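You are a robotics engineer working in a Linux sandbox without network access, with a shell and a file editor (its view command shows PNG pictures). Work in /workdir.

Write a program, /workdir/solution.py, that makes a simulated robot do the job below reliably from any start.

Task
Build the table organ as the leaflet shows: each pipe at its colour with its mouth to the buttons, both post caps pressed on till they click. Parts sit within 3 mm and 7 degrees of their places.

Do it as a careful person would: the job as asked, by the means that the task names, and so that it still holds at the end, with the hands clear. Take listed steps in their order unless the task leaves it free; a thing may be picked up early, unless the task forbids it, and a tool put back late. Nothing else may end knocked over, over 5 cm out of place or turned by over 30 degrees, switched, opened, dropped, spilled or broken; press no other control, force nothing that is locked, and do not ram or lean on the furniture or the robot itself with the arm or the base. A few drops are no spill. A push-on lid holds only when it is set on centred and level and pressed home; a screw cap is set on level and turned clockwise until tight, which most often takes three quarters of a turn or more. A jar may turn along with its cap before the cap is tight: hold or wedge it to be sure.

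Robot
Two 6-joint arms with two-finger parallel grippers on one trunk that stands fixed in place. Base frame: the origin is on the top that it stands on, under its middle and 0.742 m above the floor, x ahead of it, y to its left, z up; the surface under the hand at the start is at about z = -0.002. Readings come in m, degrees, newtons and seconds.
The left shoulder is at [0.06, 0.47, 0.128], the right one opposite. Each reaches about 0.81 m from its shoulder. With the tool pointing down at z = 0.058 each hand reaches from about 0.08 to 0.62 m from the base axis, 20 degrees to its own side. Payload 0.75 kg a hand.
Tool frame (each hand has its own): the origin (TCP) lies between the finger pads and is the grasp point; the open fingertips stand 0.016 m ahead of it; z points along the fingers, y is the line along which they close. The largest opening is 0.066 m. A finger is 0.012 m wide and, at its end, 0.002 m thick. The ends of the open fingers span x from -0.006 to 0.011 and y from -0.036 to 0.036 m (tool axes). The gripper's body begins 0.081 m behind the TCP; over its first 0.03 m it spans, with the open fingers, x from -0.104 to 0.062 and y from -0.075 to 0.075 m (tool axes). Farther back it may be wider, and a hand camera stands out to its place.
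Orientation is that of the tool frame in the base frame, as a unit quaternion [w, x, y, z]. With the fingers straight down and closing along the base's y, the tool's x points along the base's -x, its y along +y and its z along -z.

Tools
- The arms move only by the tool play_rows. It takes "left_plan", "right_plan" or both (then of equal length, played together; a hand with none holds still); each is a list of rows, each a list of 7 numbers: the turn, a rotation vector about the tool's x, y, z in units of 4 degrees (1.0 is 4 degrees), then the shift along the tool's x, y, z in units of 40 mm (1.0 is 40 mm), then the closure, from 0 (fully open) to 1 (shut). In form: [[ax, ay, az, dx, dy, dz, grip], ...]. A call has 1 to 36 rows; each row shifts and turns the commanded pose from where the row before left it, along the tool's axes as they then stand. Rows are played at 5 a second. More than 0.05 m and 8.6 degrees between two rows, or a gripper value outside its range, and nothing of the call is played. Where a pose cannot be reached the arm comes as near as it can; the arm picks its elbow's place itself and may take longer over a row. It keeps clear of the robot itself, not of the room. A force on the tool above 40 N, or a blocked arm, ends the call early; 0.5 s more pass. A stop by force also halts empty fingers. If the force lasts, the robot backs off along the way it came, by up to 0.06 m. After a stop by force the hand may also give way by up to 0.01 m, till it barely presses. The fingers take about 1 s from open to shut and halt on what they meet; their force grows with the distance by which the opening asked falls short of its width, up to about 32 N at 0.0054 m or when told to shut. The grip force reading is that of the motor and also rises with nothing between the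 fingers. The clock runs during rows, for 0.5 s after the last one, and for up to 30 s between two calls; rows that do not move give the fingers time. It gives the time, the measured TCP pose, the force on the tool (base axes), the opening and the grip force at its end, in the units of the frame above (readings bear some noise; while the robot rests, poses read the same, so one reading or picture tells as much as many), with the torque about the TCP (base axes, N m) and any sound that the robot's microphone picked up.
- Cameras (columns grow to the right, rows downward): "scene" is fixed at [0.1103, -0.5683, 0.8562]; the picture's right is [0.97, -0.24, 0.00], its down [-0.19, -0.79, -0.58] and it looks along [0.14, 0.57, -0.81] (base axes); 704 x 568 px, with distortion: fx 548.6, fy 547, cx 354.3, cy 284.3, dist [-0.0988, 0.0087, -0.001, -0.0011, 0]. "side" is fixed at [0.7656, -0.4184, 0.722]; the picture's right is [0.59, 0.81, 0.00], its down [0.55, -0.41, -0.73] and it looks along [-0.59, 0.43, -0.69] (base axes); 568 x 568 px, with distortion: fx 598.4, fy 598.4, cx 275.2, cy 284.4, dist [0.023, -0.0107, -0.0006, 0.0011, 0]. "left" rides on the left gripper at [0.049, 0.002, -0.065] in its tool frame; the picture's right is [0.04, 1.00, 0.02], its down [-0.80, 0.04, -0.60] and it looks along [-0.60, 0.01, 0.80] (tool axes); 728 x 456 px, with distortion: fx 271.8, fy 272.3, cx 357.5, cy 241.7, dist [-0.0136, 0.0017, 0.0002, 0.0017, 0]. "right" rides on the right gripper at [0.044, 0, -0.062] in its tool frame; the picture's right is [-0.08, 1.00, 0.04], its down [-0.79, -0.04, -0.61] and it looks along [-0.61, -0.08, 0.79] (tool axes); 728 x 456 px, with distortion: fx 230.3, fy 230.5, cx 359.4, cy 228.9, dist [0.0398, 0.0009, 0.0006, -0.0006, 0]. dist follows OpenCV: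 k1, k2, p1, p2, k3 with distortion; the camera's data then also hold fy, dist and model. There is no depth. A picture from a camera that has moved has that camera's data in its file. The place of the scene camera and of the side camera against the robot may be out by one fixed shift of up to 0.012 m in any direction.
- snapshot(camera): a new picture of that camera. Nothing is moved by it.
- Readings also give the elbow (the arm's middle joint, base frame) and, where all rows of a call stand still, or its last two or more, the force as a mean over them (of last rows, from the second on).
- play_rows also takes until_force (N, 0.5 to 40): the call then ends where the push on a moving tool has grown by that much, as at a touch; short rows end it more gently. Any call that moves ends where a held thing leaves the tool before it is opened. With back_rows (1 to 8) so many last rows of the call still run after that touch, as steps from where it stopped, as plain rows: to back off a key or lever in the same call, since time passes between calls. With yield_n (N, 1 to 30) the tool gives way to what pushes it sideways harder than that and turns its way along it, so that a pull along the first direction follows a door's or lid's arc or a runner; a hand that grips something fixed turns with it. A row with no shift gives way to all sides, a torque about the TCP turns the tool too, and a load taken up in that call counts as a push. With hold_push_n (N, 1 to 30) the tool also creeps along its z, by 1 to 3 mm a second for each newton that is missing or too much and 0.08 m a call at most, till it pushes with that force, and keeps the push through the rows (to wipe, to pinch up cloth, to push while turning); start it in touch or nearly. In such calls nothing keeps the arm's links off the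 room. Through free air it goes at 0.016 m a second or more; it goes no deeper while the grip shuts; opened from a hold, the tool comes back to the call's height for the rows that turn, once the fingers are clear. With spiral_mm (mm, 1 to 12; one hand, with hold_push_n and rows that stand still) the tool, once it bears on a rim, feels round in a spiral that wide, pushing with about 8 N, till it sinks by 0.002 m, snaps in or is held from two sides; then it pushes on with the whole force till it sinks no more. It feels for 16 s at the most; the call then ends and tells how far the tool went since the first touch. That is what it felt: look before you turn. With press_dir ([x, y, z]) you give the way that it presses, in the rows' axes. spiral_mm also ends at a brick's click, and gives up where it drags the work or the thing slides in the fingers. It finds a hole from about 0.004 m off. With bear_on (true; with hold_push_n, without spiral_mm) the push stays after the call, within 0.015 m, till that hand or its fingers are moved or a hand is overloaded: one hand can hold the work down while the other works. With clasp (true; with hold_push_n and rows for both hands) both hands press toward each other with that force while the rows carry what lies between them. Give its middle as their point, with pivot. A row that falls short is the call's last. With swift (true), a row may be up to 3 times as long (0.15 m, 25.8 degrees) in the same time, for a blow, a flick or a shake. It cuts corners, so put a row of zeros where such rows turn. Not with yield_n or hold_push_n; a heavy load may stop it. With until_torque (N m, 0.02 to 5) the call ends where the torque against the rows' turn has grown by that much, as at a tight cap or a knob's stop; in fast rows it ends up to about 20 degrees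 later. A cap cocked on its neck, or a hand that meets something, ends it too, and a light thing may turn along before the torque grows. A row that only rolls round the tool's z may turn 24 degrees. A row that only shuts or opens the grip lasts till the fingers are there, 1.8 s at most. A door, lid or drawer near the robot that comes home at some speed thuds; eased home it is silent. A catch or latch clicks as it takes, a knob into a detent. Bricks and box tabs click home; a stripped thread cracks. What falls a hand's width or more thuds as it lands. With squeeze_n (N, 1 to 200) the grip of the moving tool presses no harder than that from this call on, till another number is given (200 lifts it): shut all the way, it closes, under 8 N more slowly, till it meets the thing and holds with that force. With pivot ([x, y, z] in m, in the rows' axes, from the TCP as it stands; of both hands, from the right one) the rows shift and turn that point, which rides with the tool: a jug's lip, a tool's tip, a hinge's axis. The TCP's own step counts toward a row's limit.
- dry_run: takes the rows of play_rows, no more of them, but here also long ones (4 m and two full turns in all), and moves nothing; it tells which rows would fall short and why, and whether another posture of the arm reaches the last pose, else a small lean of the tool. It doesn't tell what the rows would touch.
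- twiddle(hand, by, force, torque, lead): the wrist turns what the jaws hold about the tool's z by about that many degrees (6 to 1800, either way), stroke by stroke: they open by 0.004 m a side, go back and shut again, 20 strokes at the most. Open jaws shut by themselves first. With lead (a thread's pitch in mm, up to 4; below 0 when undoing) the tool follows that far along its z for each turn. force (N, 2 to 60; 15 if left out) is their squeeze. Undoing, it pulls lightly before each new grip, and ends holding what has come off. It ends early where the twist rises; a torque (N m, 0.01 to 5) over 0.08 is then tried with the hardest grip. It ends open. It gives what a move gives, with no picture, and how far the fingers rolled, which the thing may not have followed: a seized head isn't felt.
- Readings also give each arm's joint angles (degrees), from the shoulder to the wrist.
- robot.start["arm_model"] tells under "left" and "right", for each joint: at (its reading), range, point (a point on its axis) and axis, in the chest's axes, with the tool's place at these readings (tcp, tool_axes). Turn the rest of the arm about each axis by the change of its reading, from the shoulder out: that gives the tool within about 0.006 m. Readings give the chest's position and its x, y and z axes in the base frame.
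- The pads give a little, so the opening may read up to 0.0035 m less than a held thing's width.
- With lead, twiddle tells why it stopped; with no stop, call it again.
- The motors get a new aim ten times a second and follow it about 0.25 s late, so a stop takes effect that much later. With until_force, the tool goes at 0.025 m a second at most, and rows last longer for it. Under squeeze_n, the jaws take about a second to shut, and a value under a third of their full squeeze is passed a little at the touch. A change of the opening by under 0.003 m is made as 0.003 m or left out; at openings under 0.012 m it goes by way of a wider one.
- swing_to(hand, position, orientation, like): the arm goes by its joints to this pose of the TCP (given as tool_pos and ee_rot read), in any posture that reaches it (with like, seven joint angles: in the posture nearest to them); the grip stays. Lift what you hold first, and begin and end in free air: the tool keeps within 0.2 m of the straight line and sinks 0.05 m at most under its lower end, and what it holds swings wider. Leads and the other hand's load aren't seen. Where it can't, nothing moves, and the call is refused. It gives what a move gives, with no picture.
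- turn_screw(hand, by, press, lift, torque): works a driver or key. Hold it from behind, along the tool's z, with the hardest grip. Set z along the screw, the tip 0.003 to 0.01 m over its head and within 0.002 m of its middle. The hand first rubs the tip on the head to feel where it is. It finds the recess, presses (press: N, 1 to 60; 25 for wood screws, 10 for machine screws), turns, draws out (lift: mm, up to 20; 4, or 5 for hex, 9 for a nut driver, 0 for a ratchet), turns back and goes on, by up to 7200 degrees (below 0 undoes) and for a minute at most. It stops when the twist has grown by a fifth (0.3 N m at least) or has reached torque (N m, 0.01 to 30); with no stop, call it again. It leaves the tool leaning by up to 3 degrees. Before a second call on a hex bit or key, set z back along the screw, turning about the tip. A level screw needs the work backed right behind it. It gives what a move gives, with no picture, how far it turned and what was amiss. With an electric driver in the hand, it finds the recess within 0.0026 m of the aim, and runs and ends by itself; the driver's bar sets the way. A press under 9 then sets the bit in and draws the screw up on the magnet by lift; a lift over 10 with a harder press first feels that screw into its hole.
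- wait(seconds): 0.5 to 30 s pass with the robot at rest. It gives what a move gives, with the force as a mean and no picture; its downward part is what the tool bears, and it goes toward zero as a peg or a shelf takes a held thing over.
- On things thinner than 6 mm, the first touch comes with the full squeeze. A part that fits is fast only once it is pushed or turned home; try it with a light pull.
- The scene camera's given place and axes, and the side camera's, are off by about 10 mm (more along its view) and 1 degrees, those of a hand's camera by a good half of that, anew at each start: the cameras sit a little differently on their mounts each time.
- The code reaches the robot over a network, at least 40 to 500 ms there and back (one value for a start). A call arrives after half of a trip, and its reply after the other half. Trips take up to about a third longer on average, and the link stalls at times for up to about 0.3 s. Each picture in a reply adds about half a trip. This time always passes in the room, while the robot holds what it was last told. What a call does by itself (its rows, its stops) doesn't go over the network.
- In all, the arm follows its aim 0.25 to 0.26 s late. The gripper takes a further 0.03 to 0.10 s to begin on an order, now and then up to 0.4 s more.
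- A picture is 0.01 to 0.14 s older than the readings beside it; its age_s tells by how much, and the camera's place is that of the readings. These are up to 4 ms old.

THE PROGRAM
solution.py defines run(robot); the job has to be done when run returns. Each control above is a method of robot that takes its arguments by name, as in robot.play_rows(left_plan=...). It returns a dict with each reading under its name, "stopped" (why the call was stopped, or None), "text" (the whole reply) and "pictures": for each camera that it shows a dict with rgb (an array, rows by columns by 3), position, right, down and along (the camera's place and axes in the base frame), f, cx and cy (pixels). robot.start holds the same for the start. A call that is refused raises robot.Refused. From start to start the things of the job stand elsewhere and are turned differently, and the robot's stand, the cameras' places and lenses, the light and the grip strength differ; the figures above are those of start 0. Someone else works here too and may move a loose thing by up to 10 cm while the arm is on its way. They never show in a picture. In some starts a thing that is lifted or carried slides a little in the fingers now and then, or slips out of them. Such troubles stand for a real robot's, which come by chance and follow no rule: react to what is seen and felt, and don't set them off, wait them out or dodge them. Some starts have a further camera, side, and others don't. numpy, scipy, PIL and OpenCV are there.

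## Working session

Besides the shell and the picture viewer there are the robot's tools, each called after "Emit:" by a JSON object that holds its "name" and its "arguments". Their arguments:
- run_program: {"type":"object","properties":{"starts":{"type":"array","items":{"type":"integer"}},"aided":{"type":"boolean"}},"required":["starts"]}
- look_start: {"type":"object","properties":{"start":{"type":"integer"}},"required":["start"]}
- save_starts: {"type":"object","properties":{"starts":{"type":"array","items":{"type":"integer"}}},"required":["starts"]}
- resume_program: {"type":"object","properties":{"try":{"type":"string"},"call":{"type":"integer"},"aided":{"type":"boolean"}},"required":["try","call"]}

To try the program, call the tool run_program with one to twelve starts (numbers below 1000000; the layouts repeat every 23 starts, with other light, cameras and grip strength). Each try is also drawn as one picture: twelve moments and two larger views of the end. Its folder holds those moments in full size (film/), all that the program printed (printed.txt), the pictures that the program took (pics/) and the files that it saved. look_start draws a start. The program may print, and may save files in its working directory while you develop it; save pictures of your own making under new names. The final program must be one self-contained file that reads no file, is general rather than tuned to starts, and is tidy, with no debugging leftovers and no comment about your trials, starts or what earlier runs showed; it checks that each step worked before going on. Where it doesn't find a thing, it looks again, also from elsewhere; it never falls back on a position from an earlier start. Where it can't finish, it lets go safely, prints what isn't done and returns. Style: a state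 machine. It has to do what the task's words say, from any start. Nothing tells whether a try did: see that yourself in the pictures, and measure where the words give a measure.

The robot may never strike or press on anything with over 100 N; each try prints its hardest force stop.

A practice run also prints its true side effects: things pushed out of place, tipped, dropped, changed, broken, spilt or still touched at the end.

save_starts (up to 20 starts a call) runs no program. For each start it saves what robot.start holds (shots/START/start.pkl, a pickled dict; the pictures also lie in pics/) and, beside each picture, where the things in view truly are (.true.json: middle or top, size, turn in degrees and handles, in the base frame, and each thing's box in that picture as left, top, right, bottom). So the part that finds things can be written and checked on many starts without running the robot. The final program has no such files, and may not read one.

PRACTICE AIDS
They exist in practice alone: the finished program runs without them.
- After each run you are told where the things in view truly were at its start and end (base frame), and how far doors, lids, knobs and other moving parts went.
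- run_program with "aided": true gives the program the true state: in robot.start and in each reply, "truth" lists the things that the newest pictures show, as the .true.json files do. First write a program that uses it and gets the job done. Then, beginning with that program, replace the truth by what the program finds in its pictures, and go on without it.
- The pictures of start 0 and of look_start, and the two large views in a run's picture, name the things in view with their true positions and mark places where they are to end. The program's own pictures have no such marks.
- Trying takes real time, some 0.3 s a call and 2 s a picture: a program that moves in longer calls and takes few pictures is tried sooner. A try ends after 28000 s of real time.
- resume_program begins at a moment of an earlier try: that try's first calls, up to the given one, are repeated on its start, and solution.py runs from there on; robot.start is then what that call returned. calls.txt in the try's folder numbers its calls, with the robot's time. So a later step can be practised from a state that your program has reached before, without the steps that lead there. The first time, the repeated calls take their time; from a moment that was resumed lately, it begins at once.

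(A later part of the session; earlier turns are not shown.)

```bash
cd /workdir && cat src/50_view.py src/60_fit.py src/65_find.py
```

```text
# ---------------------------------------------------------------- pictures

class View:
    """A picture of a hand's camera, with the robot's posture at that moment."""

    def __init__(self, arm, picture, scene):
        self.arm, self.scene, self.rgb = arm, scene, np.ascontiguousarray(picture["rgb"], np.uint8)
        self.focal = np.array([picture["f"], picture.get("fy", picture["f"])])
        self.centre = np.array([picture["cx"], picture["cy"]]) - 0.5
        self.distortion = np.array(picture.get("dist", np.zeros(5)), float)
        self.read_joints, self.read_pose = arm.read_joints, camera_pose(picture)
        self.relocate()
        solids = [solid for each in scene.arms for solid in each.solids()]
        self.robot = [solid for solid in solids if Obstacles([solid]).gaps(self.eye[None])[0] > 9]
        self.limbs = Obstacles(self.robot)

    def relocate(self):
        self.pose = self.arm.correction(self.read_joints) @ self.read_pose @ self.arm.mount_fix
        self.eye = self.pose[:3, 3]

    def depth(self, points):
        return (points - self.eye) @ self.pose[:3, 2]

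    def flatten(self, points):
        local = (points - self.eye) @ self.pose[:3, :3]
        return local[..., :2] / np.maximum(local[..., 2:], 2.0)

    def project(self, points):
        flat = self.flatten(points)
        x, y = flat[..., 0], flat[..., 1]
        k1, k2, p1, p2, k3 = self.distortion
        r = np.minimum(x * x + y * y, 4.5)
        gain = 1 + r * (k1 + r * (k2 + r * k3)) + np.clip(2 * (p1 * y + p2 * x), -0.1, 0.1)
        return np.stack([x * gain + p2 * r, y * gain + p1 * r], -1) * self.focal + self.centre

    def rays(self, pixels):
        seen = ((np.array(pixels, float) - self.centre) / self.focal).reshape(-1, 1, 2)
        flat = cv2.undistortPointsIter(seen, np.eye(3), self.distortion, None, None, (3, 30, 1e-8))[:, 0]
        return unit(np.c_[flat, np.ones(len(flat))] @ self.pose[:3, :3].T)

    def on_level(self, pixels, height):
        rays = self.rays(pixels)
        return self.eye + rays * (height - self.eye[2]) / np.minimum(rays[:, 2:], -1e-3)

    def frames(self, pixels, border=3):
        return np.all((pixels > border) & (pixels < np.array(self.rgb.shape[1::-1]) - 1 - border), -1)

    def sample(self, image, pixels):
        """The image's values at these pixels; it may be finer than the picture."""
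        zoom = image.shape[0] / self.rgb.shape[0]
        grid = ((np.clip(pixels, -9, 9999) + 0.5) * zoom - 0.5).astype(np.float32).reshape(len(pixels), -1, 2)
        values = cv2.remap(image, grid, None, cv2.INTER_LINEAR, borderMode=cv2.BORDER_REPLICATE)
        return values.reshape(pixels.shape[:-1] + image.shape[2:]).astype(np.float32)

    @cached_property
    def unmasked(self):
        """One where the picture does not show the robot."""
        mask = np.ones(self.rgb.shape[:2], np.uint8)
        for solid in self.robot:
            points = skin(solid, 5 if norm(solid - self.eye).min() < 100 else 60)
            points = points[self.depth(points) > 4]
            if len(points) > 2:
                cv2.fillConvexPoly(mask, cv2.convexHull(self.project(points).astype(np.int32)), 0)
        return cv2.erode(mask, np.ones((7, 7), np.uint8))

    @cached_property
    def slopes(self):
        """The colours, and their change to the right and downward."""
        image = blurred(self.rgb, 0.7) + 18
        return image, cv2.Sobel(image, -1, 1, 0, scale=1 / 8), cv2.Sobel(image, -1, 0, 1, scale=1 / 8)

    @cached_property
    def grain(self):
        """How strong an edge has to be to stand out."""
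        image, right, _ = self.slopes
        return 0.02 + 2 * np.median(norm(right / image)[self.unmasked > 0])

    @cached_property
    def edge_distances(self):
        """For each of twelve directions, the distance to the next such edge in quarter pixels."""
        image, right, down = self.slopes
        slope = np.sqrt(np.square((right + 1j * down) / blurred(image, 2)).sum(-1)) * (100 / self.grain)
        edges = cv2.Canny(slope.real.astype(np.int16), slope.imag.astype(np.int16), 80, 150, L2gradient=True)
        angles = 2 * np.angle(slope)
        bare = [(edges == 0) | (np.cos(angles - n * np.pi / 6) < 0.75) for n in range(12)]
        return np.array([np.minimum(4 * cv2.distanceTransform(mask.astype(np.uint8), cv2.DIST_L2, 3), 255)
                         for mask in bare], np.uint8)

    def edge_offsets(self, pixels, normals, reach):
        """How far along its normal the edge lies from each pixel; nan where there is none."""
        steps = np.arange(-reach - 1, reach + 1.1, 0.5)
        lines = pixels[:, None] + steps[:, None] * normals[:, None]
        image, right, down = (self.sample(layer, lines) for layer in self.slopes)
        strengths = norm((right * normals[:, None, :1] + down * normals[:, None, 1:]) / image.mean(1, keepdims=True))
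        middle, before, after = strengths[:, 2:-2], strengths[:, :-4], strengths[:, 4:]
        peaks = (middle >= np.maximum(strengths[:, 1:-3], strengths[:, 3:-1])) & (middle > 0.7 * self.grain)
        best = np.arange(len(pixels)), (peaks * np.sqrt(middle) / (1 + (1.5 * steps[2:-2] / reach) ** 2)).argmax(1)
        fine = np.clip((after - before) / np.maximum(4 * middle - 2 * before - 2 * after, 1e-6), -0.5, 0.5)
        return np.where(peaks, steps[2:-2] + fine, np.nan)[best]

    @cached_property
    def colours(self):
        """For each colour of the camera's palette and for brass, how far the picture at half size has it."""
        tints = tint(cv2.resize(blurred(self.rgb, 0.8), None, fx=0.5, fy=0.5))
        palette = {name: np.median(samples, 0) for name, samples in self.arm.palette.items()}
        nearest = np.argmin([np.min([norm(tints - tint(shade)) for shade in shades_of(colour, name in PIPES)], 0)
                             for name, colour in palette.items()], 0)
        masks = {name: nearest == n for n, name in enumerate(palette)}
        return {**masks, "white": whiteness(tints, tint(palette["white"]), tint(palette["wood"]), masks["white"]),
                "brass": brassiness(tints, tint(palette["chest"]), tint(palette["yellow"]))}

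    def mask(self, colour):
        """One where the picture at half size has this colour, leaving out the robot and the chest's strip."""
        mask = np.float32(self.colours[colour])
        strip = carry(self.scene.chest, self.scene.scale * STRIP)
        if (self.depth(strip) > 15).any():
            outline = cv2.convexHull((self.project(strip[self.depth(strip) > 15]) / 2).astype(np.int32))
            cv2.fillConvexPoly(mask, outline, 0)
        return mask * cv2.resize(self.unmasked, mask.shape[::-1])

    def shows(self, points, screens):
        """Which points are in the picture and hidden by neither the screens nor the robot."""
        return (self.frames(self.project(points), 5) & (self.depth(points) > 15)
                & ~screens.hide(self.eye, points, -0.6) & ~self.limbs.hide(self.eye, points, 1.0))

    def plan(self, frame, xs, ys):
        """The picture laid onto the plane of a frame, and where it is valid."""
        grid = np.stack([*np.meshgrid(xs, ys, indexing="ij"), np.zeros((len(xs), len(ys)))], -1)
        pixels = self.project(carry(frame, grid))
        return self.sample(self.rgb, pixels), self.sample(self.unmasked, pixels) * self.frames(pixels)


def blurred(image, sigma):
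    return cv2.GaussianBlur(np.asarray(image, np.float32), (0, 0), sigma)


def tint(colours):
    """Colours in terms that hang little on the strength of the light."""
    return np.log(np.float32(colours) + 12) @ np.float32([(0, 1.25, 0), (0.2, -1.25, -1), (0, 0, 1)])


def shades_of(colour, painted):
    """A colour in light and shade; paint may also be paler than its sample on the strip."""
    return [light * (colour + paler * (colour.mean() - colour))
            for light in (0.95, 0.55) for paler in (0, 0.14)[:1 + painted]]


def whiteness(tints, white, wood, nearest):
    """How far tints are those of white things, which look warmer in the shade, but not as warm as wood."""
    light, red, blue = np.moveaxis(tints - white, -1, 0)
    warmth, limit = 0.6 * light - blue, max(0.135, 0.075 + 0.38 * (wood - white) @ (0.6, 0, -1))
    level = np.maximum(np.clip((limit - warmth) / 0.05, 0, 1), nearest)
    return level * (warmth > -0.1) * (light > -0.23) * (np.abs(red - 0.06) < 0.17)


def brassiness(tints, brown, yellow):
    """How far tints lie on the way from the chest's brown to yellow, and farther so than their surroundings."""
    way = (yellow - brown) * (0, 1, 1)
    gold = (tints - brown) @ way / (way @ way)
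    around = cv2.morphologyEx(blurred(gold, 2), cv2.MORPH_OPEN, np.ones((35, 35)))
    level = np.where(tints[..., 2] < brown[2] + 0.12, np.clip(2.5 * gold + 0.25, 0, 1), gold > 0.3)
    return level * (gold > around + 0.2) * (tints[..., 1] > yellow[1] - 0.1)


def relief(colours, valid, sigma):
    """The fine detail of a plan, free of the light's colour and strength."""
    logs, valid = np.log(colours + 12), valid[..., None]
    level = blurred(logs * valid, sigma) / (blurred(valid, sigma)[..., None] + 1e-4)
    return (logs - level) * valid


def best_match(detail, pattern):
    """Where the middle of a pattern fits a plan's detail best, and how well."""
    products = cv2.matchTemplate(detail, pattern, cv2.TM_CCORR)
    energy = cv2.matchTemplate(detail * detail, (pattern != 0).astype(np.float32), cv2.TM_CCORR)
    own = np.square(pattern).sum()
    scores = products / np.sqrt(own * np.maximum(energy, 0.25 * own))
    corner = np.unravel_index(scores.argmax(), scores.shape)
    return scores[corner], np.array(corner) + (np.array(pattern.shape[:2]) - 1) / 2


def dark_spots(channel, size=25):
    """The middles of the small, compact, dark spots of a picture."""
    grey = blurred(channel, 0.6)
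    around = cv2.morphologyEx(grey, cv2.MORPH_CLOSE, cv2.getStructuringElement(cv2.MORPH_ELLIPSE, (size, size)))
    ratio = grey / (around + 1)
    count, labels, stats, _ = cv2.connectedComponentsWithStats(((ratio < 0.72) & (around > 35)).astype(np.uint8))
    spots = []
    for n in range(1, count):
        left, top, width, height, area = stats[n]
        if 6 < area < size * size and area > 0.45 * width * height and max(width, height) < 3 * min(width, height):
            window = np.s_[top:top + height, left:left + width]
            weights = np.clip(0.72 - ratio[window], 0, 0.15) * (labels[window] == n)
            spots.append((np.mgrid[window] * weights).sum((1, 2))[::-1] / weights.sum())
    return np.array(spots).reshape(-1, 2)
# ---------------------------------------------------------------- fitting shapes to pictures

class Fit:
    """Fits a shape to the edges in a view. The guess may be off by a twist in the pivot frame."""

    def __init__(self, shape, guess, pivot, spreads, view, screens):
        self.shape, self.guess, self.pivot, self.spreads = shape, guess, pivot, spreads
        self.view, self.screens = view, screens
        self.change, self.support, self.count, self.covariance = np.zeros(6), 0.0, 0, np.diag(spreads ** 2)

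    @property
    def motion(self):
        return self.pivot @ twist(self.change * self.spreads) @ inverse(self.pivot)

    @property
    def pose(self):
        return self.motion @ self.guess

    def outline(self):
        """The pixels of the shape's edges, their normals, their motion as the pose changes, and their variances."""
        view, axes = self.view, self.pivot[:3, :3].T[:, None]
        points, ways = self.shape.edges(self.pose, view.eye)
        shown = view.shows(points, self.screens)
        points, pixels = points[shown], view.project(points[shown])
        along = unit(view.project(points + 0.01 * ways[shown]) - pixels)
        motions = np.concatenate([axes + 0 * points, np.cross(axes, points - carry(self.motion, self.pivot[:3, 3]))])
        shifts = view.project(points + 1e-3 * motions * self.spreads[:, None, None]) - pixels
        return pixels, along[:, ::-1] * (1, -1), 1e3 * shifts, 0.4 + (0.35 * view.focal[0] / view.depth(points)) ** 2

    def search(self, rng, trials=500):
        """Finds the pose roughly, by ever narrower random trials."""
        scatter, distances = np.eye(6), self.view.edge_distances
        for _ in range(5):
            pixels, normals, shifts, _ = self.outline()
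            if len(pixels) < 6:
                break
            steps = np.vstack([np.zeros(6), rng.normal(size=(trials, 6)) @ np.linalg.cholesky(scatter).T])
            some = rng.permutation(len(pixels))[:150]
            moves = np.tensordot(steps, shifts[:, some], 1)
            cells = (pixels[some] + 0.5 + moves).astype(int)
            directions = np.round(np.arctan2(normals[some, 1], normals[some, 0]) * 12 / np.pi).astype(int) % 12
            index = np.ravel_multi_index((directions, cells[..., 1], cells[..., 0]), distances.shape, "clip")
            merits = 1 / (1 + (np.arange(256) / (4 + 1.2 * np.abs((moves[:50] * normals[some]).sum(-1)).mean())) ** 2)
            scores = merits[distances.ravel()[index]].mean(1) - 0.004 * np.square(self.change + steps).sum(1)
            best = steps[np.argsort(-scores)[:20]]
            self.change = self.change + best[0]
            scatter = 0.1 * scatter + 0.45 * (best - best[0]).T @ (best - best[0]) / len(best)
        return self

    def refine(self):
        """Settles the pose on the nearest edges; support is the share of the outline that they bear out."""
        for reach in (3, 2, 1.5, 1.5):
            pixels, normals, shifts, variances = self.outline()
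            self.support, self.count = 0.0, len(pixels)
            if self.count < 6:
                break
            offsets, step = self.view.edge_offsets(pixels, normals, reach), np.zeros(6)
            seen = np.isfinite(offsets)
            terms, offsets = (shifts * normals).sum(-1).T[seen], offsets[seen]
            for width in np.geomspace(0.8 * reach, 0.4 * reach, 4):
                weights = (1 + ((offsets - terms @ step) / width) ** 2) ** -1.5 / variances[seen]
                firmness = terms.T * weights @ terms + np.eye(6)
                step = np.linalg.solve(firmness, terms.T * weights @ offsets - self.change)
            self.change = self.change + step
            self.support = np.exp(-np.square(offsets - terms @ step)).sum() / (self.count + 6)
            self.covariance = np.linalg.inv(firmness) * np.outer(self.spreads, self.spreads)
        return self


def sight(shape, guess, pivot, spreads, view, screens, rng):
    """The best of several fits, of which one starts right from the guess."""
    fits = [Fit(shape, guess, pivot, spreads, view, screens) for _ in range(4)]
    for fit in fits[1:]:
        fit.search(rng)
    return max((fit.refine() for fit in fits), key=lambda fit: fit.support - 0.006 * fit.change @ fit.change)
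# ---------------------------------------------------------------- finding loose parts

BLOB_SIZES = 1.4 * 1.5 ** np.arange(7)
FIELD = np.array([(-400, -560, -60), (200, 560, 200)])


def plausible(scene, part, points, screens, upright):
    """Whether the badge of a part at rest can be at these points."""
    local, gaps = carry(inverse(scene.chest), points), screens.gaps(points)
    inside = np.all((local > FIELD[0]) & (local < FIELD[1]), 1) & (gaps > 4)
    inside &= (local[:, 0] < 100 * scene.scale) | (np.abs(local[:, 1]) > 330 * scene.scale)
    if upright:
        return inside & (np.abs(points[:, 2] - scene.ground(points) - part.badge[2]) < (8 if part.round else 15))
    if part.round:
        return inside & (np.minimum(screens.gaps(points - 9 * Z), screens.gaps(points - 16 * Z)) < 1)
    return inside & (gaps < 90)


def badge_places(scene, part, views, screens, upright):
    """Places where the views agree on a patch of the part's colour and size, the likeliest first."""
    layers, points, far = [], [np.zeros((1, 3))], 410 if part.round else 520
    for view in views:
        mask = view.mask(part.colour)
        for badge in scene.badges_like(part):
            if view.depth(badge) > 30:
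                radius = int(7 * view.focal[0] / view.depth(badge))
                cv2.circle(mask, (view.project(badge) / 2).astype(int).tolist(), radius, 0, -1)
        layers.append(np.array([blurred(mask, size) - blurred(mask, 2.2 * size) for size in BLOB_SIZES]))
        best = layers[-1].max(0)
        peaks = np.argwhere((best == cv2.dilate(best, np.ones((9, 9)))) & (best > 0.15))
        if len(peaks):
            rays = view.rays(2 * peaks[np.argsort(-best[tuple(peaks.T)])[:25], ::-1] + 0.5)
            points.append(np.vstack(view.eye + np.geomspace(50, far, 160)[:, None, None] * rays))
    points = np.vstack(points)
    points = points[plausible(scene, part, points, screens, upright)]
    sums, counts = np.zeros(len(points)), np.ones(len(points))
    for view, layer in zip(views, layers):
        shown = view.shows(points, screens) & (norm(points - view.eye) < far)
        columns, rows = (view.project(points[shown]) / 2 + 0.25).astype(int).T
        sizes = 2.6 * view.focal[0] / view.depth(points[shown])
        sums[shown] += layer[np.abs(np.log(sizes[:, None] / BLOB_SIZES)).argmin(1), rows, columns]
        counts[shown] += 1
    scores = sums / counts
    while len(scores) and scores.max() > 0.12:
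        point = points[scores.argmax()]
        yield point
        scores[norm(points - point) < 20] = 0


def resting_poses(scene, part, badge, upright):
    """The ways in which a part can stand, or else lie, with its badge at this place."""
    azimuths = np.arange(0, 360, 12 if part.kind == "pipe" else 30) * DEG + turn_of(scene.chest)[2]
    height, leans = badge[2] - scene.ground(badge), []
    if part.round or -14 < height - part.badge[2] < 18:
        leans += [(azimuth, 0.0) for azimuth in (azimuths[:8] if part.kind == "pipe" else [0.0])]
    if not upright and part.round:
        leans += [(0.0, np.pi)] + [(azimuth, (90 if part.kind == "cap" else 85) * DEG) for azimuth in azimuths]
    if not upright and part.kind == "pipe" and height < 90:
        for azimuth in azimuths:
            rise = badge[2] - 8 - scene.ground(badge - 0.7 * part.badge[2] * heading(azimuth))
            leans.append((azimuth, np.pi / 2))
            if abs(rise) > 12:
                leans.append((azimuth, np.arccos(min(rise / part.badge[2], 1))))
    return [pose(badge, spin_z(azimuth) @ spin_y(lean)) @ pose(-part.badge) for azimuth, lean in leans]


def patch_middle(part, view):
    """The middle of the patch of a part's colour next to where its badge is expected."""
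    badge, mask = carry(part.pose, part.badge), view.mask(part.colour)
    rings = lathe([(13 * share ** 0.5, 0) for share in np.linspace(0.03, 1, 12)], 24)
    pixel, disc = view.project(badge), np.vstack(rings)[:, :2] * view.focal[0] / max(view.depth(badge), 30)
    for _ in range(8):
        pixel = pixel + np.average(disc, 0, view.sample(mask, pixel + disc) + 0.02)
    return pixel


def tumbled_poses(scene, part, view):
    """The ways in which a small part can rest with its badge where this view shows its colour."""
    pixel = patch_middle(part, view)
    badge = view.eye + view.rays(pixel)[0] * norm(carry(part.pose, part.badge) - view.eye)
    levels = scene.ground(badge) + np.array([part.shape.width / 2, part.badge[2]])[:1 if part.kind == "cap" else 2]
    badges = [badge] + [view.on_level(pixel, level)[0] for level in levels if abs(level - badge[2]) > 4]
    return [frame for near in badges if norm(near - badge) < 45 for frame in resting_poses(scene, part, near, False)]


def rack_poses(scene, part, views):
    """Where the rack's outline fits the views best, lying flat on the mat or on the chest."""
    xs, ys = (np.arange(*FIELD[:, n], 2.5) for n in range(2))
    top, found = part.shape.points[part.shape.points[:, 2] > part.shape.length - 0.1], []
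    for level in (MAT_LEVEL + 8, MAT_LEVEL, 0):
        frame = scene.chest @ pose(scene.scale * level * Z)
        plans = [view.plan(frame @ pose(part.shape.length * Z), xs, ys) for view in views]
        edges = sum(valid * np.minimum(norm(np.dstack(np.gradient(np.log(colours + 12), axis=(0, 1)))), 0.25)
                    for colours, valid in plans) / (0.5 + sum(valid for _, valid in plans))
        edges = blurred(edges, 0.5) - blurred(edges, 3)
        for yaw in np.arange(-90, 90, 2) * DEG:
            cells = np.round((top @ spin_z(yaw).T)[:, :2] / 2.5).astype(int)
            half = np.abs(cells).max(0) + 4
            drawing = np.zeros(2 * half + 1)
            drawing[tuple((cells + half).T)] = 0.2
            score, cell = best_match(edges, blurred(drawing, 0.8) - blurred(drawing, 3))
            found.append((score, frame @ pose((*(FIELD[0, :2] + 2.5 * cell), 0), spin_z(yaw))))
    return [guess for _, guess in sorted(found, key=lambda entry: -entry[0])[:5]]


def nearest_views(views, points, screens, count=3):
    shares = [view.shows(points, screens).mean() / norm(view.eye - points.mean(0)) for view in views]
    return [views[n] for n in np.argsort(shares)[::-1][:count] if shares[n] > 0]


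def coloured_share(part, frame, views, screens, colour=None):
    """How much of the part's badge has its colour, or a given one, in these views."""
    if part.kind == "rack":
        return 0.5
    points, seen = carry(frame, part.badge + skin(column(8 if part.kind == "pipe" else 4, (-4, 4)), 4)), [0.0] * 2
    for view in views:
        shares = view.sample(np.float32(view.colours[colour or part.colour]), view.project(points))
        seen += list(shares[view.shows(points, screens)])
    return np.mean(seen)


def colour_lead(part, frame, views, screens):
    """By how much a pipe's own colour outweighs that of any other pipe on its tip."""
    rivals = set(PIPES) - {part.colour, "white"} if part.kind == "pipe" else ()
    shares = [coloured_share(part, frame, views, screens, colour) for colour in (part.colour, *rivals)]
    return shares[0] - max(shares[1:], default=0)


def evidence(part, frame, support, views, screens):
    """How well outline and colour together bear out a pose."""
    lead = colour_lead(part, frame, views, screens)
    return (support + 0.2 * lead) * (lead > 0.15) * (support > part.sure - (0.07 if part.round else 0.15))


def best_fit(part, guesses, views, screens, rng):
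    """The best of the guesses as the first view shows it, and its support in all of them."""
    def fitted(guess, view):
        spreads = leeway(3.5, 7 if part.kind == "cap" else 4)
        return Fit(part.shape, guess, pose(carry(guess, part.badge)), spreads, view, screens).search(rng).refine()

    fits, rated = [fitted(guess, view) for guess in guesses for view in views[:1]], []
    fits = [fit for fit in fits if fit.count * len(views) > 20 and fit.view.scene.bears(part, fit.pose)]
    for fit in sorted(fits, key=lambda fit: -fit.support)[:5]:
        each = [fit] + [fitted(fit.pose, view) for view in views[1:]]
        rated.append((fit.pose, np.average([one.support for one in each], weights=[one.count + 1 for one in each])))
    return max(rated, key=lambda entry: entry[1], default=(np.eye(4), 0.0))


def candidates(scene, part, views, screens, upright):
    """Places where the part may be, each with the poses that it may have there."""
    if part.kind == "rack":
        guesses = rack_poses(scene, part, views)
        yield carry(guesses[0], part.shape.skin), guesses
        return
    badges = list(itertools.islice(badge_places(scene, part, views, screens, upright), 15 if upright else 6))
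    if part.kind == "pipe":
        toes = [scene.at(x, y, MAT_LEVEL) for x, y in POCKETS]
        leads = np.array([colour_lead(part, pose(toe), views, screens) for toe in toes])
        badges = [toes[n] + part.badge for n in np.argsort(-leads) if leads[n] > 0.05] + badges
    for badge in badges:
        yield badge + 7 * part.round * np.array([X, Y, Z, -X, -Y, -Z]), resting_poses(scene, part, badge, upright)


def detect(scene, part, views, upright, ruled_out, rng):
    """The pose of a loose part that these views show, or None."""
    screens, taken = Obstacles(scene.solids([part])), [*scene.badges_like(part), *ruled_out]
    best, most = None, 0.58
    for points, guesses in candidates(scene, part, views, screens, upright):
        nearest = nearest_views(views, points, screens)
        frame, support = best_fit(part, guesses, nearest, screens, rng)
        score = evidence(part, frame, support, nearest, screens)
        body = carry(frame, np.linspace(part.shape.middle, part.badge, 5))
        if score > most and screens.gaps(body).mean() > 2 and all(norm(body[-1] - badge) > 17 for badge in taken):
            best, most = frame, score + 0.03
            if score > 0.73 or not part.round:
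                break
    return best


def mouth_points(scene, frame, face):
    """Three points on a face of a pipe where its mouth would be and three above, and the way that it faces."""
    side = frame @ turn(face * np.pi / 2 * Z)
    points = [(-10, y, MOUTH + z) for z in (0.4, 10) for y in (-3.5, 0, 3.5)]
    return carry(side, scene.scale * np.array(points)), -side[:3, 0]


def over_rim(scene, points):
    """The points, raised a little where the rim of a pocket would only just seem to hide them."""
    return points + np.clip(scene.chest[2, 3] + 2 - points[:, 2:], 0, 9) * Z


def mouth_shade(scene, frame, face, view):
    """How bright the darkest slot near a mouth's place is, against the wood above it and beside it."""
    grid = [[(-10, y, MOUTH + z) for y in (-4, 0, 4, -8.5, 8.5)] for z in range(-9, 12)]
    pixels = view.project(carry(frame @ turn(face * np.pi / 2 * Z), scene.scale * np.array(grid)))
    shades = view.sample(view.rgb, pixels).mean(-1) + 1
    bands = shades[:-2] + shades[1:-1] + shades[2:]
    slots = bands[:-7, :3].max(1)
    return np.min(slots / bands[7:, :3].mean(1) + slots / bands[:-7, 3:].mean(1)) / 2


def note_mouth(scene, part, frame, view, screens):
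    """Adds what a view shows of the four faces of a pipe to the votes on where its mouth is."""
    for face in range(4):
        points, facing = mouth_points(scene, frame, face)
        way = view.eye - points[1]
        if facing @ unit(way) > 0.25 and view.shows(over_rim(scene, points), screens).all():
            weight = facing @ unit(way) * (150 / norm(way)) * (3 if part.carrier else 1)
            vote = weight * np.clip((0.68 - mouth_shade(scene, frame, face, view)) / 0.18, -1, 1)
            part.votes[face] = np.clip(part.votes[face] + vote, -6, 6)
```

```bash
cd /workdir && cat src/70_crew.py src/75_plan.py
```

```text
# ---------------------------------------------------------------- moving and looking

class Crew:
    """Both arms at work in the scene."""

    def __init__(self, robot):
        self.link = Link(robot)
        self.link.call("wait", seconds=1.0)
        self.arms = [Arm(self.link, side) for side in ("left", "right")]
        self.scene = Scene(self.arms)
        self.calibration = Calibration(self.scene)
        self.rng = np.random.default_rng(0)

    def margin(self, arm):
        return 17 if self.calibration.count(arm) >= 6 else 50

    def route(self, arm, goal, margin):
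        obstacles = self.scene.obstacles(arm)
        route = find_route(arm, arm.joints, goal, obstacles, margin, self.rng)
        if route or not arm.load:
            return route
        first, last = (way_out(arm, q, obstacles, margin) for q in (arm.joints, goal))
        route = find_route(arm, first[-1], last[-1], obstacles, margin, self.rng)
        return route and first[:-1] + route + last[-2::-1]

    def go(self, arm, goal):
        """Takes an arm to a posture; an idle other arm makes way."""
        other = self.scene.other(arm)
        if not other.load and arm.gap(goal, arm.opening, Obstacles(other.solids()), arm.cargo) < 12:
            self.park(other)
        route = self.route(arm, goal, self.margin(arm))
        if not route and not other.load:
            self.park(other)
        route = route or self.route(arm, goal, self.margin(arm)) or self.route(arm, goal, self.margin(arm) / 2)
        if not route:
            raise NoWay(f"no free way for the {arm.side} arm")
        arm.travel(route)

    def park(self, arm):
        goal = arm.solve(hand_down((270, arm.sign * 340, 260), -arm.sign * 45 * DEG, 15 * DEG))
        if span(goal, arm.joints) > 40:
            route = self.route(arm, goal, self.margin(arm)) or self.route(arm, goal, self.margin(arm) / 3)
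            if not route:
                raise NoWay(f"no free way back for the {arm.side} arm")
            arm.travel(route)

    def snap(self, arm):
        return View(arm, self.link.picture(arm.side), self.scene)

    def look(self, arm, points, choices, avoid=(), without=(), enough=0.9):
        """Pictures these points from the best of the choices (cost, direction, distance); gives one view or none."""
        scene, points, now = self.scene, np.reshape(points, (-1, 3)), arm.joints
        hands = [*avoid, *(scene.other(arm).solids() if scene.other(arm).load else [])]
        screens = Obstacles(scene.solids([arm.load, *without]) + hands)
        obstacles = Obstacles(scene.solids([arm.load]) + scene.keep_out() + hands)
        options = [(cost + span(q, now) / 500, q) for cost, direction, distance in choices
                   for q in viewpoints(arm, points.mean(0), direction, distance)]
        best, least = None, np.inf
        for cost, q in sorted(options, key=lambda option: option[0]):
            if cost >= least:
                break
            if arm.gap(q, WIDEST, obstacles) > 12:
                share = arm.share_seen(q, points, screens)
                cost += 6 * max(0.0, 1 - share / enough)
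                if share > 0 and cost < least:
                    best, least = q, cost
        if best is not None:
            with suppress(NoWay):
                self.go(arm, best)
                arm.set_fingers(WIDEST)
                return [self.snap(arm)]
        return []

    def find_chest(self, arm):
        """Looks down from several places until the chest is recognised."""
        for x, y, pitch in ((300, 55, 10), (270, 40, 3), (330, 90, 14), (260, -30, 14), (300, 170, 10), (220, 30, 0)):
            place = hand_down((x, arm.sign * y, 255), 0, pitch * DEG)
            goal = arm.reach(about(place[:3, 3], -arm.sign * (12 if y > 0 else 25) * DEG * X) @ place)
            if goal is not None:
                self.go(arm, goal)
                if self.calibration.add(self.snap(arm)):
                    return True
        return False

    def study_chest(self, arm, count, distances):
        """Looks at the chest in postures as different as can be."""
        scene = self.scene
        obstacles, screens = scene.obstacles(arm), Obstacles(scene.solids())
        holes = carry(scene.chest, scene.scale * CHEST_HOLES + Z)
        options = [q for azimuth, elevation, distance, y in
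                   itertools.product(range(0, 360, 45), (42, 60, 80), distances, (-40, 40))
                   for q in viewpoints(arm, scene.at(-35, y, 0), heading(azimuth * DEG, elevation * DEG), distance)]
        options, weights = np.array(options), np.array([2.5, 1.5, 1.5, 1, 1, 0.7])
        known = [view.read_joints for view, _, _ in self.calibration.sightings if view.arm is arm] or [arm.joints]
        novelty, chosen = norm((options[:, None] - known) * weights).min(1), []
        while len(chosen) < count and novelty.max() > 0:
            q = options[novelty.argmax()]
            novelty[novelty.argmax()] = 0
            if arm.gap(q, WIDEST, obstacles) > self.margin(arm) + 5 and arm.share_seen(q, holes, screens) > 0.7:
                chosen.append(q)
                novelty = np.minimum(novelty, norm((options - q) * weights))
        while chosen:
            self.go(arm, chosen.pop(int(np.argmin(span(np.array(chosen), arm.joints)))))
            self.calibration.add(self.snap(arm))
# ---------------------------------------------------------------- planning grasps and hand-overs

BEDS = ((0, 8), (150, 0), (-150, 0))


class Grasp:
    """A way for an arm to hold a part: the tool's pose in the part's frame, and the way to it."""

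    def __init__(self, arm, part, tool, cost=0.0):
        self.arm, self.tool, self.cost = arm, tool, cost
        points, shut = carry(inverse(tool), part.shape.skin), Obstacles(finger_solids(0))
        self.fits = Obstacles(arm.hand_solids(part.opening)).gaps(points).min() > part.slack / 4
        self.standoff = next((way for way in (28, 38, 50, 65) if shut.gaps(points + way * Z).min() > 9), 80)

    def way_in(self, frame):
        return [frame @ self.tool @ pose(-share * self.standoff * Z) for share in (1, 0.4, 0)]


def hold_options(part):
    """The heights and pitches at which a part may be held, each with a cost."""
    length = part.shape.length
    if part.kind == "rack":
        return [(length / 2, pitch, abs(abs(pitch) - 25) / 30) for pitch in range(-30, 41, 10)]
    if part.kind == "pipe":
        heights = np.linspace(36, length - 16, int(length / 30) + 1)
        return [(height, sense * pitch, cost + abs(height / length - 0.55)) for height in heights for sense in (-1, 1)
                for pitch, cost in ((15, 0.2), (30, 0), (45, 0), (65, 0.1), (115, 0.2), (140, 0.2))]
    if part.kind == "cap":
        return [(part.badge[2], pitch, abs(pitch) / 60) for pitch in range(-135, 136, 15)]
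    return [(part.badge[2], pitch, abs(abs(pitch) - 33) / 25 + (pitch < 0) / 3) for pitch in range(-135, 136, 15)]


def hold_azimuths(part):
    return {"rack": (90, 270), "pipe": (0, 90, 180, 270)}.get(part.kind, range(0, 360, 30))


def awkwardness(q):
    """A cost that grows toward the joints' limits and the straight wrist."""
    if q is None:
        return np.inf
    return np.exp(-np.minimum(q - JOINT_LOW, JOINT_HIGH - q) / (np.array([8, 8, 10, 8, 12, 6]) * DEG)).sum() * 2


class Planner:
    """Finds the chain of grasps that brings a part to its seat."""

    def __init__(self, scene, part, seat):
        self.scene, self.part, self.seat = scene, part, seat
        self.obstacles = Obstacles(scene.solids([part]) + scene.keep_out())
        self.held = part.carrier and Grasp(part.carrier, part, inverse(part.place))
        self.layings = lru_cache(None)(self.layings)

    def strain(self, arm, tools, opening, least, reserve=3 * DEG):
        """The cost of taking the tool through these poses; infinite where that cannot be done."""
        postures = [arm.reach(tool, reserve) for tool in tools]
        cost = max(map(awkwardness, postures))
        if cost == np.inf or np.ptp(postures, axis=0).max() > 60 * DEG:
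            return np.inf
        room = min(arm.gap(q, opening, self.obstacles) for q in postures)
        return cost + 3 / (room - least + 1.5) if room > least else np.inf

    def pick_cost(self, grasp, frame, lift):
        tools, least = grasp.way_in(frame), self.part.slack / 4 - 6.5
        tools.append(pose(lift * Z) @ tools[-1])
        return self.strain(grasp.arm, tools, self.part.opening, least) + 3 * abs(tools[0][2, 1])

    def picking(self, grasp, lift):
        """The cost of picking the part up where it is, best in plain sight and not as was tried in vain."""
        part, tool = self.part, grasp.way_in(self.part.pose)[0]
        cost = grasp.cost + self.pick_cost(grasp, part.pose, lift)
        if cost == np.inf:
            return cost
        points = carry(part.pose, [part.badge, carry(grasp.tool, PAD)])
        cost += 2 * self.obstacles.hide((tool @ grasp.arm.mount)[:3, 3], points).sum()
        return cost + sum(4 / (1 + (norm(turn_of(inverse(tool) @ tried)) / (25 * DEG)) ** 2) for tried in part.tried)

    def setting(self, grasp):
        """The cost of setting the part in its seat with a grasp, and its best pose there.

        A grasp that is only planned has to leave some room, as it will not come out exactly so.
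        """
        options, limits = [], (-3, 0) if grasp is self.held else (-1, 4 * DEG)
        for symmetry in self.part.turns():
            frame = self.seat.frame @ symmetry
            tools = grasp.way_in(frame)
            tools.append(pose(self.seat.clear * Z) @ tools[-1])
            options.append((self.strain(grasp.arm, tools, self.part.ajar, *limits), frame))
        return min(options, key=lambda option: option[0])

    @cached_property
    def beds(self):
        """Poses in which the part can be left free on the mat."""
        part, scene, beds = self.part, self.scene, []
        stances = [np.eye(4)] if part.kind in ("rack", "cap") else []
        if part.kind != "rack":
            stances += [pose(part.shape.width / 2 * Z, spin_y(np.pi / 2) @ spin_z(roll * DEG))
                        @ pose(-part.shape.middle) for roll in hold_azimuths(part)]
        for (y, rise), azimuth, stance in itertools.product(BEDS, range(0, 360, 45), stances):
            frame = pose(scene.at(-158, y, MAT_LEVEL + rise * (not part.round)),
                         scene.chest[:3, :3] @ spin_z(azimuth * DEG)) @ stance
            if self.obstacles.gaps(carry(frame, part.shape.skin) + 14 * Z).min() > 10:
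                beds.append(frame)
        return beds

    def layings(self, grasp):
        """For each bed, the cost of leaving the part there or of taking it from there."""
        costs = np.full(len(self.beds), np.inf)
        for n, frame in enumerate(self.beds):
            _, slope, downward = (frame @ grasp.tool)[2, :3]
            if downward < -0.5 and abs(slope) < 0.27:
                costs[n] = 1 + self.pick_cost(grasp, frame, 35)
        return costs

    def resting(self, giver, taker):
        """The cost of changing the grasp by laying the part down, and its pose there."""
        costs = self.layings(giver) + self.layings(taker)
        return (costs.min(), self.beds[costs.argmin()]) if np.isfinite(costs).any() else (np.inf, None)

    def leaving(self):
        """The pose in which to leave the held part: on a bed, or else touching the mat with the hand pointing down."""
        held, options = self.held, [self.resting(self.held, self.held)]
        points = np.vstack([carry(self.part.place, self.part.shape.corners), finger_skin(WIDEST)])
        for (y, _), azimuth, pitch in itertools.product(BEDS, range(0, 360, 45), range(-45, 46, 5)):
            tool = hand_down(self.scene.at(-158, y, 0), azimuth * DEG, pitch * DEG)
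            lowest = (carry(tool, points)[:, 2] - self.scene.ground(carry(tool, points))).min()
            frame = pose(-lowest * Z) @ tool @ self.part.place
            options.append((100 - 40 * abs(frame[2, 2]) + self.pick_cost(held, frame, 35), frame))
        cost, frame = min(options, key=lambda option: option[0])
        if cost == np.inf:
            raise NoWay(f"no place was found to leave the {self.part.name}")
        return frame

    def pressing(self, rng):
        """The way to set the shut fingertips on top of the part in its seat."""
        part, options = self.part, []
        for arm, azimuth, pitch in itertools.product(self.scene.arms, range(0, 360, 15), (0, -10, 10, -20, 20)):
            touch = Grasp(arm, part, hand_down(part.shape.length * Z, azimuth * DEG, pitch * DEG) @ pose(-TIP))
            cost = self.strain(arm, touch.way_in(self.seat.frame), part.opening, 2)
            options.append((cost + abs(pitch) / 8 + rng.uniform(0, self.seat.steps / 40), touch))
        cost, touch = min(options, key=lambda option: option[0])
        if cost == np.inf:
            raise NoWay(f"there is no room to press the {self.seat.name}")
        return touch

    def meeting(self, giver, taker):
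        """The cost of a hand-over, and the part's pose in it."""
        width, room = self.part.shape.width, np.inf
        for holding, moving in ((giver, taker), (taker, giver)):
            hand = Obstacles(carry(holding.tool, holding.arm.hand_solids(width)))
            for tool in moving.way_in(np.eye(4))[::-1]:
                room = min(room, *(moving.arm.hand_gap(tool, opening, hand) for opening in (self.part.opening, width)))
                if room < 3:
                    return np.inf, None
        across = unit(taker.tool[:3, 2] - giver.tool[:3, 2]) * giver.arm.sign
        axes = spin_z(np.arctan2(across[1], across[0])) @ spin_y(np.arccos(across[2]))[:, [1, 2, 0]]
        middle = inverse(pose((giver.tool + taker.tool)[:3, 3] / 2, axes))
        frames = [pose((x, 0, z), spin_y(spin * DEG)) @ middle
                  for x, z in ((230, 150), (250, 230), (300, 310)) for spin in range(0, 360, 24)]
        costs = [frame[2, 3] / 300 + sum(awkwardness(grasp.arm.reach(frame @ grasp.tool)) for grasp in (giver, taker))
                 for frame in frames]
        for n in np.argsort(costs)[:np.isfinite(costs).sum()]:
            cost = sum(self.strain(grasp.arm, grasp.way_in(frames[n]), self.part.opening, 15)
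                       for grasp in (giver, taker))
            if cost < np.inf and self.obstacles.gaps(carry(frames[n], self.part.shape.skin)).min() > 25:
                return cost / 2 + 8 / room, frames[n]
        return np.inf, None

    def endings(self):
        """All grasps, each with the cost of setting the part with it."""
        part, costs = self.part, {}
        for arm, (height, pitch, cost) in itertools.product(self.scene.arms, hold_options(part)):
            family = [Grasp(arm, part, hand_down(height * Z, azimuth * DEG, pitch * DEG) @ pose(-PAD), cost)
                      for azimuth in hold_azimuths(part)]
            for grasp in family if family[0].fits else ():
                alike = part.kind != "pipe" and family[0] in costs
                costs[grasp] = costs[family[0]] if alike else self.setting(grasp)[0]
        return costs

    def changes(self, giver, taker):
        """The ways that may lead from one grasp to another, each with a guess at its cost."""
        if giver.arm is not taker.arm and not self.part.round:
            yield self.meeting, 2.0
        if abs(giver.tool[:3, 1] @ taker.tool[:3, 1]) > 0.96:
            yield self.resting, 5.0

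    def chain(self):
        """The grasps in their order from the pick or the present one, each with the change that leads to it."""
        part, held, queue, ticket, settled = self.part, self.held, [], itertools.count(), set()
        if held and self.setting(held)[0] < np.inf:
            return [(held, None)]
        endings, lift = self.endings(), self.scene.lift(part)
        onward = min(endings.values(), default=np.inf) + 7

        def offer(cost, chain, guess=0.0):
            ending = endings.get(chain[-1][0], np.inf)
            outlook = cost + guess + (ending if ending < np.inf else onward)
            if outlook < np.inf:
                heapq.heappush(queue, (outlook, next(ticket), cost, chain, guess))

        for grasp in [held] if held else endings:
            offer(0.0 if held else self.picking(grasp, lift), [(grasp, None)])
        trials = 0
        while queue and trials < 12000:
            _, _, cost, chain, guess = heapq.heappop(queue)
            grasp, change = chain[-1]
            if grasp in settled:
                continue
            if guess:
                trials += 1
                offer(cost + change(chain[-2][0], grasp)[0], chain)
            elif endings.get(grasp, np.inf) < np.inf:
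                return chain
            else:
                settled.add(grasp)
                for taker in endings:
                    for change, guess in self.changes(grasp, taker):
                        offer(cost + 5 + taker.cost, [*chain, (taker, change)], guess)
        raise NoWay(f"no way was found to bring the {part.name} to its seat")
```

```bash
cd /workdir && cat src/80_hands.py
```

```text
# ---------------------------------------------------------------- handling parts

class Hands(Crew):
    """The crew's ways of finding, measuring and taking parts."""

    # Where to look on the arm's side: a place in the chest's frame, azimuth, elevation and distance.
    STATIONS = [((-160, 0, -30), 90, 75, 260), ((34, 290, 50), 220, 45, 230), ((34, 290, 50), 140, 45, 230),
                ((-20, 340, -10), 120, 80, 290), ((-180, 310, -35), 90, 85, 270),
                ((-110, 190, -25), 180, 70, 220), ((-90, 440, -25), 200, 75, 240), ((40, 440, -30), 100, 65, 240),
                ((40, 200, 0), 270, 80, 270), ((-30, 70, 0), 170, 65, 230), ((-290, 170, -40), 30, 75, 260)]
    FRONT_STATIONS = [((-25, 50, 45), 205, 35, 190), ((-25, 50, 45), 150, 35, 190)]
    BOARD_STATION = ((-40, 0, 0), 165, 60, 230)

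    def scan(self, arm, station, swing=0):
        """Takes a picture from a station; the list is empty if it cannot be reached."""
        (x, y, z), azimuth, elevation, distance = station
        depth, rise = (25, (-45, 20, 90)) if z > 0 else (70, (2,))
        points = [self.scene.at(x + dx, arm.sign * y + dy, z + dz)
                  for dx in (-depth, 0, depth) for dy in (-110, -55, 0, 55, 110) for dz in rise]
        azimuth = turn_of(self.scene.chest)[2] + arm.sign * (azimuth + swing) * DEG
        choices = [(abs(change) / 15 + back / 50, heading(azimuth, (elevation + change) * DEG), distance + back)
                   for change in (0, -12, 12, -24) for back in (0, 50)]
        return self.look(arm, points, choices, without=self.scene.parts)

    def free_arm(self, point):
        """The nearer one of the arms that carry nothing."""
        return min((arm for arm in self.arms if not arm.load), key=lambda arm: norm(arm.shoulder - point))

    def peer(self, part, points, distance):
        """Takes a picture of these points from some way above."""
        choices = [(self.rng.uniform(0, 1.5) + back / 40, heading(azimuth * DEG, elevation * DEG), distance + back)
                   for azimuth in range(0, 360, 45) for elevation in (45, 62, 80) for back in (0, 50, 110)]
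        return self.look(self.free_arm(np.mean(points, 0)), points, choices, without=[part], avoid=part.solids)

    def spot(self, part, views, upright, ruled_out=()):
        """Tries to make out a part in these views."""
        part.place = detect(self.scene, part, views, upright, ruled_out, self.rng)
        if part.place is not None and part.kind == "pipe":
            part.votes[:] = 0
            screens = Obstacles(self.scene.solids([part]))
            for view in nearest_views(views, carry(part.pose, part.shape.skin), screens, 6):
                self.sight(part, view, pose(carry(part.pose, part.badge)), leeway(3, 2))
            part.heed_votes()
        return part.place is not None

    def tour(self, part, near):
        """Pictures from more and more places, the nearest to a point first."""
        ground = np.r_[near[:2], self.scene.ground(near) + 15]
        for _ in range(2):
            yield self.peer(part, ground + skin(box((-60, 60), (-60, 60), (0, 1)), 40), 230)
        stations = sorted(itertools.product(self.arms, self.STATIONS), key=lambda entry: norm(
            (self.scene.at(*np.multiply(entry[1][0], (1, entry[0].sign, 1))) - near)[:2]))
        for swing, (arm, station) in itertools.product((0, 100), stations):
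            yield self.scan(arm, station, swing)

    def search(self, part, near, elsewhere):
        """Looks about until the part is found, near a point or else anywhere but there, and a close look agrees."""
        views, ruled_out = [], []
        for fresh in self.tour(part, near):
            views += fresh
            for upright in (True, False)[part.kind == "cap":] if fresh and len(views) > 1 else ():
                if self.spot(part, views[-12:], upright, ruled_out[-4:] + [near] * elsewhere):
                    if self.still_there(part):
                        return
                    ruled_out.append(carry(part.pose, part.badge))
                    part.place = None
        raise Setback(f"the {part.name} was not found")

    def still_there(self, part):
        points, distance = carry(part.pose, part.shape.skin), 130 if part.round else 190
        return any(self.confirm(part, view) for _ in range(2) for view in self.peer(part, points, distance))

    def sight(self, part, view, pivot, spreads, motion=np.eye(4)):
        screens = Obstacles(self.scene.solids([part]))
        fit = sight(part.shape, motion @ part.pose, pivot, spreads, view, screens, self.rng)
        if part.kind == "pipe" and fit.support > 0.45:
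            note_mouth(self.scene, part, fit.pose, view, screens)
        return fit

    def confirm(self, part, view):
        """Takes a loose part's pose anew from a close view; tells whether it is still there."""
        screens = Obstacles(self.scene.solids([part]))
        frame, support = best_fit(part, [part.pose] * 4, [view], screens, self.rng)
        if part.kind == "cap" or part.round and support < 0.7:
            frame, support = best_fit(part, [frame, *tumbled_poses(self.scene, part, view)], [view], screens, self.rng)
        lead = colour_lead(part, frame, [view], screens)
        if part.round:
            support += 0.05 * lead if lead > 0.18 else -0.18
        if support < part.sure or lead < -0.35:
            return False
        part.pose = aligned(part.pose, frame) if part.round else frame
        return True

    def sight_board(self, view, motion=np.eye(4)):
        chest = self.scene.wind_chest
        return self.sight(chest, view, motion @ chest.pose, leeway((3.5, 3.5, 1.5), (0.3, 0.3, 0.7)), motion)

    def follow_board(self, views):
        """Takes from these views how far the kit's board has crept on the table."""
        chest, fits = self.scene.chest, map(self.sight_board, views)
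        slides = [fit.change * fit.spreads for fit in fits if fit.support > 0.5 and fit.count > 100]
        if slides:
            self.scene.shift(chest @ twist(0.8 * np.mean(slides, 0) * (1, 1, 0, 0, 0, 1)) @ inverse(chest))

    def check_board(self):
        """Looks whether the kit's board has been pushed, however far."""
        scene = self.scene
        for view in self.scan(self.free_arm(scene.at(0, 0, 0)), self.BOARD_STATION):
            frame = self.calibration.search(view, scene.chest, 110, np.arange(-20, 21, 2), [scene.scale])[1]
            leap = frame @ inverse(scene.chest)
            if self.sight_board(view, leap).support > max(self.sight_board(view).support + 0.08, 0.5):
                scene.shift(leap)
            self.follow_board([view])

    def seek_mouth(self, part, enough):
        """Looks at a pipe's faces until one leads by so many votes; tells whether it is another than was thought."""
        for face in np.argsort(-part.votes) if part.kind == "pipe" else ():
            if np.diff(np.sort(part.votes))[-1] > enough:
                break
            points, facing = mouth_points(self.scene, part.pose, face)
            ways = [heading(azimuth * DEG, elevation * DEG)
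                    for azimuth in range(0, 360, 20) for elevation in (15, 35, 55)]
            choices = [(3 * (1 - way @ facing) + distance / 80, way, distance)
                       for way in ways if way @ facing > 0.4 for distance in (130, 170, 220)]
            points = over_rim(self.scene, points + 2 * facing)
            for view in self.look(self.free_arm(points[0]), points, choices):
                self.sight(part, view, pose(part.middle), leeway(3, 2))
        return part.heed_votes()

    def holds(self, arm, part):
        return arm.grip == 1 and -5 < arm.opening - part.shape.width < 4

    def measure(self, part, view, landmark=None):
        """Takes a part's place from a view, if need be against a landmark in it, and returns the fit's support."""
        pivot, motion = part.holder @ pose(part.hinge), np.eye(4)
        depth = np.r_[0.006 * carry(inverse(pivot), view.eye), 0, 0, 0]
        covariance = np.outer(depth, depth) + np.diag(leeway(0.08, 0.1) ** 2)
        if landmark:
            ground = self.sight(landmark, view, pivot, leeway(2.5, 0.5))
            if ground.support < 0.4:
                return 0.0
            motion, covariance = ground.motion, covariance + ground.covariance
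        fit = self.sight(part, view, pivot, part.play, motion)
        if fit.support < 0.55 and view.arm is part.carrier:
            back = motion @ part.holder @ part.first_place @ inverse(part.pose)
            wider = self.sight(part, view, pivot, part.play * (2.5, 1, 2.5, 1.5, 3, 1.5), back)
            if wider.support > max(fit.support + 0.1, 0.5):
                fit, part.pose = wider, inverse(motion) @ wider.pose
                part.loosen()
        if fit.support < 0.4 + min(0.03 * fit.change @ fit.change, 0.16) or fit.count < 15:
            return 0.0
        part.take_clue(view.arm, inverse(motion) @ fit.pose, covariance + fit.covariance)
        return fit.support

    def view_in_hand(self, part, landmark=None):
        """Measures anew how a part lies in the fingers, since it may have slid."""
        if not self.holds(part.carrier, part):
            raise Setback(f"the {part.name} has left the fingers")
        part.loosen()
        return self.measure(part, self.snap(part.carrier), landmark)

    def gauge(self, part, seat):
        """Measures a carried part against its seat with both cameras."""
        seen = self.view_in_hand(part, seat.landmark)
        if not self.measure(part, self.snap(self.scene.other(part.carrier)), seat.landmark) and not seen:
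            raise Setback(f"the {part.name} could not be made out at its seat")

    def watch(self, arm, seat, part, avoid=()):
        """Brings a camera to where it sees the part enter, across the way in which it is least known."""
        around = skin(column(part.shape.width / 2, (2, 14)), 20)
        offsets = self.scene.scale * POST_Y * np.array([Y, -Y]) if part.kind == "rack" else [0]
        points = carry(seat.frame, np.vstack([around + seat.lead + seat.entry * Z + offset for offset in offsets]))
        doubt, front = unit(part.doubt(seat.lead)), -seat.frame[:3, 0] * (part.kind == "pipe")
        choices = [(4 * (heading(azimuth) @ doubt) ** 2 - heading(azimuth) @ front + elevation / 40 + distance / 50
                    + self.rng.uniform(0, seat.steps / 10), heading(azimuth, elevation * DEG), distance)
                   for azimuth in np.arange(0, 360, 20) * DEG for elevation in (15, 28, 42, 56)
                   for distance in (120, 150, 190, 240)]
        return self.look(arm, points, choices, [*avoid, *part.solids], [part])

    def verify(self, seat, part, views):
        """Tells whether a part that is let go sits in its seat; looks closer where these views deny it."""
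        for arm in (None, *self.arms):
            views = self.watch(arm, seat, part) if arm else views
            part.loosen()
            supports = [self.measure(part, view, seat.landmark) for view in views]
            if max(supports, default=0) > part.sure and seat.takes(part):
                part.pose = seat.frame
                return not self.seek_mouth(part, 0.6)
        return False

    def approach(self, grasp, part):
        """Brings the open fingers up to a part and takes a picture there."""
        arm = grasp.arm
        arm.set_fingers(part.opening)
        self.go(arm, arm.posture(grasp.way_in(part.pose)[0]))
        return self.snap(arm)

    def take(self, grasp, part):
        """Goes the last of the way, in two stretches of which the second makes up for the first, and grips."""
        arm = grasp.arm
        for tool in grasp.way_in(part.pose)[1:]:
            arm.line(tool, 8)
        arm.set_fingers(0)
        if not self.holds(arm, part):
            raise Setback(f"the fingers missed the {part.name}")
        part.pass_to(arm)
        part.place = pose(-carry(part.place, carry(grasp.tool, PAD)) * Y) @ part.place
        part.slack, part.tried = SLACKS[0], []

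    def hoist(self, arm):
        """Draws the load out from under what covers it and raises it till it is free."""
        part = arm.load
        for _ in range(3):
            if self.scene.covers(part):
                arm.line(arm.tool @ pose(-20 * Z), 6)
        goal = pose(max(self.scene.lift(part), 35) * Z) @ arm.tool
        arm.line(goal)
        if (goal - arm.tool)[2, 3] > 15:
            arm.lose_step()
            part.pass_to(None)
            self.withdraw(arm, part, part.opening)
            raise Setback(f"the {part.name} is stuck")

    def withdraw(self, arm, part, opening):
        """Opens the fingers and draws them back from a part."""
        standoff = Grasp(arm, part, inverse(part.pose) @ arm.tool).standoff
        arm.set_fingers(opening)
        arm.line(arm.tool @ pose(-standoff * Z))

    def back_off(self, opening):
        """Draws the hands out of touch, the empty ones first."""
        for arm in self.arms:
            close = arm.grip > 0 and arm.hand_gap(arm.tool, arm.opening, self.scene.obstacles(arm)) < 12
            if not arm.load and (close or arm.grip == 1):
                arm.set_fingers(max(opening, arm.opening + 6 * (arm.grip == 1)))
                with suppress(Setback):
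                    arm.line(arm.tool @ pose(-25 * Z))
        for arm in self.arms:
            if arm.load and self.scene.lift(arm.load):
                with suppress(Setback):
                    self.hoist(arm)
```

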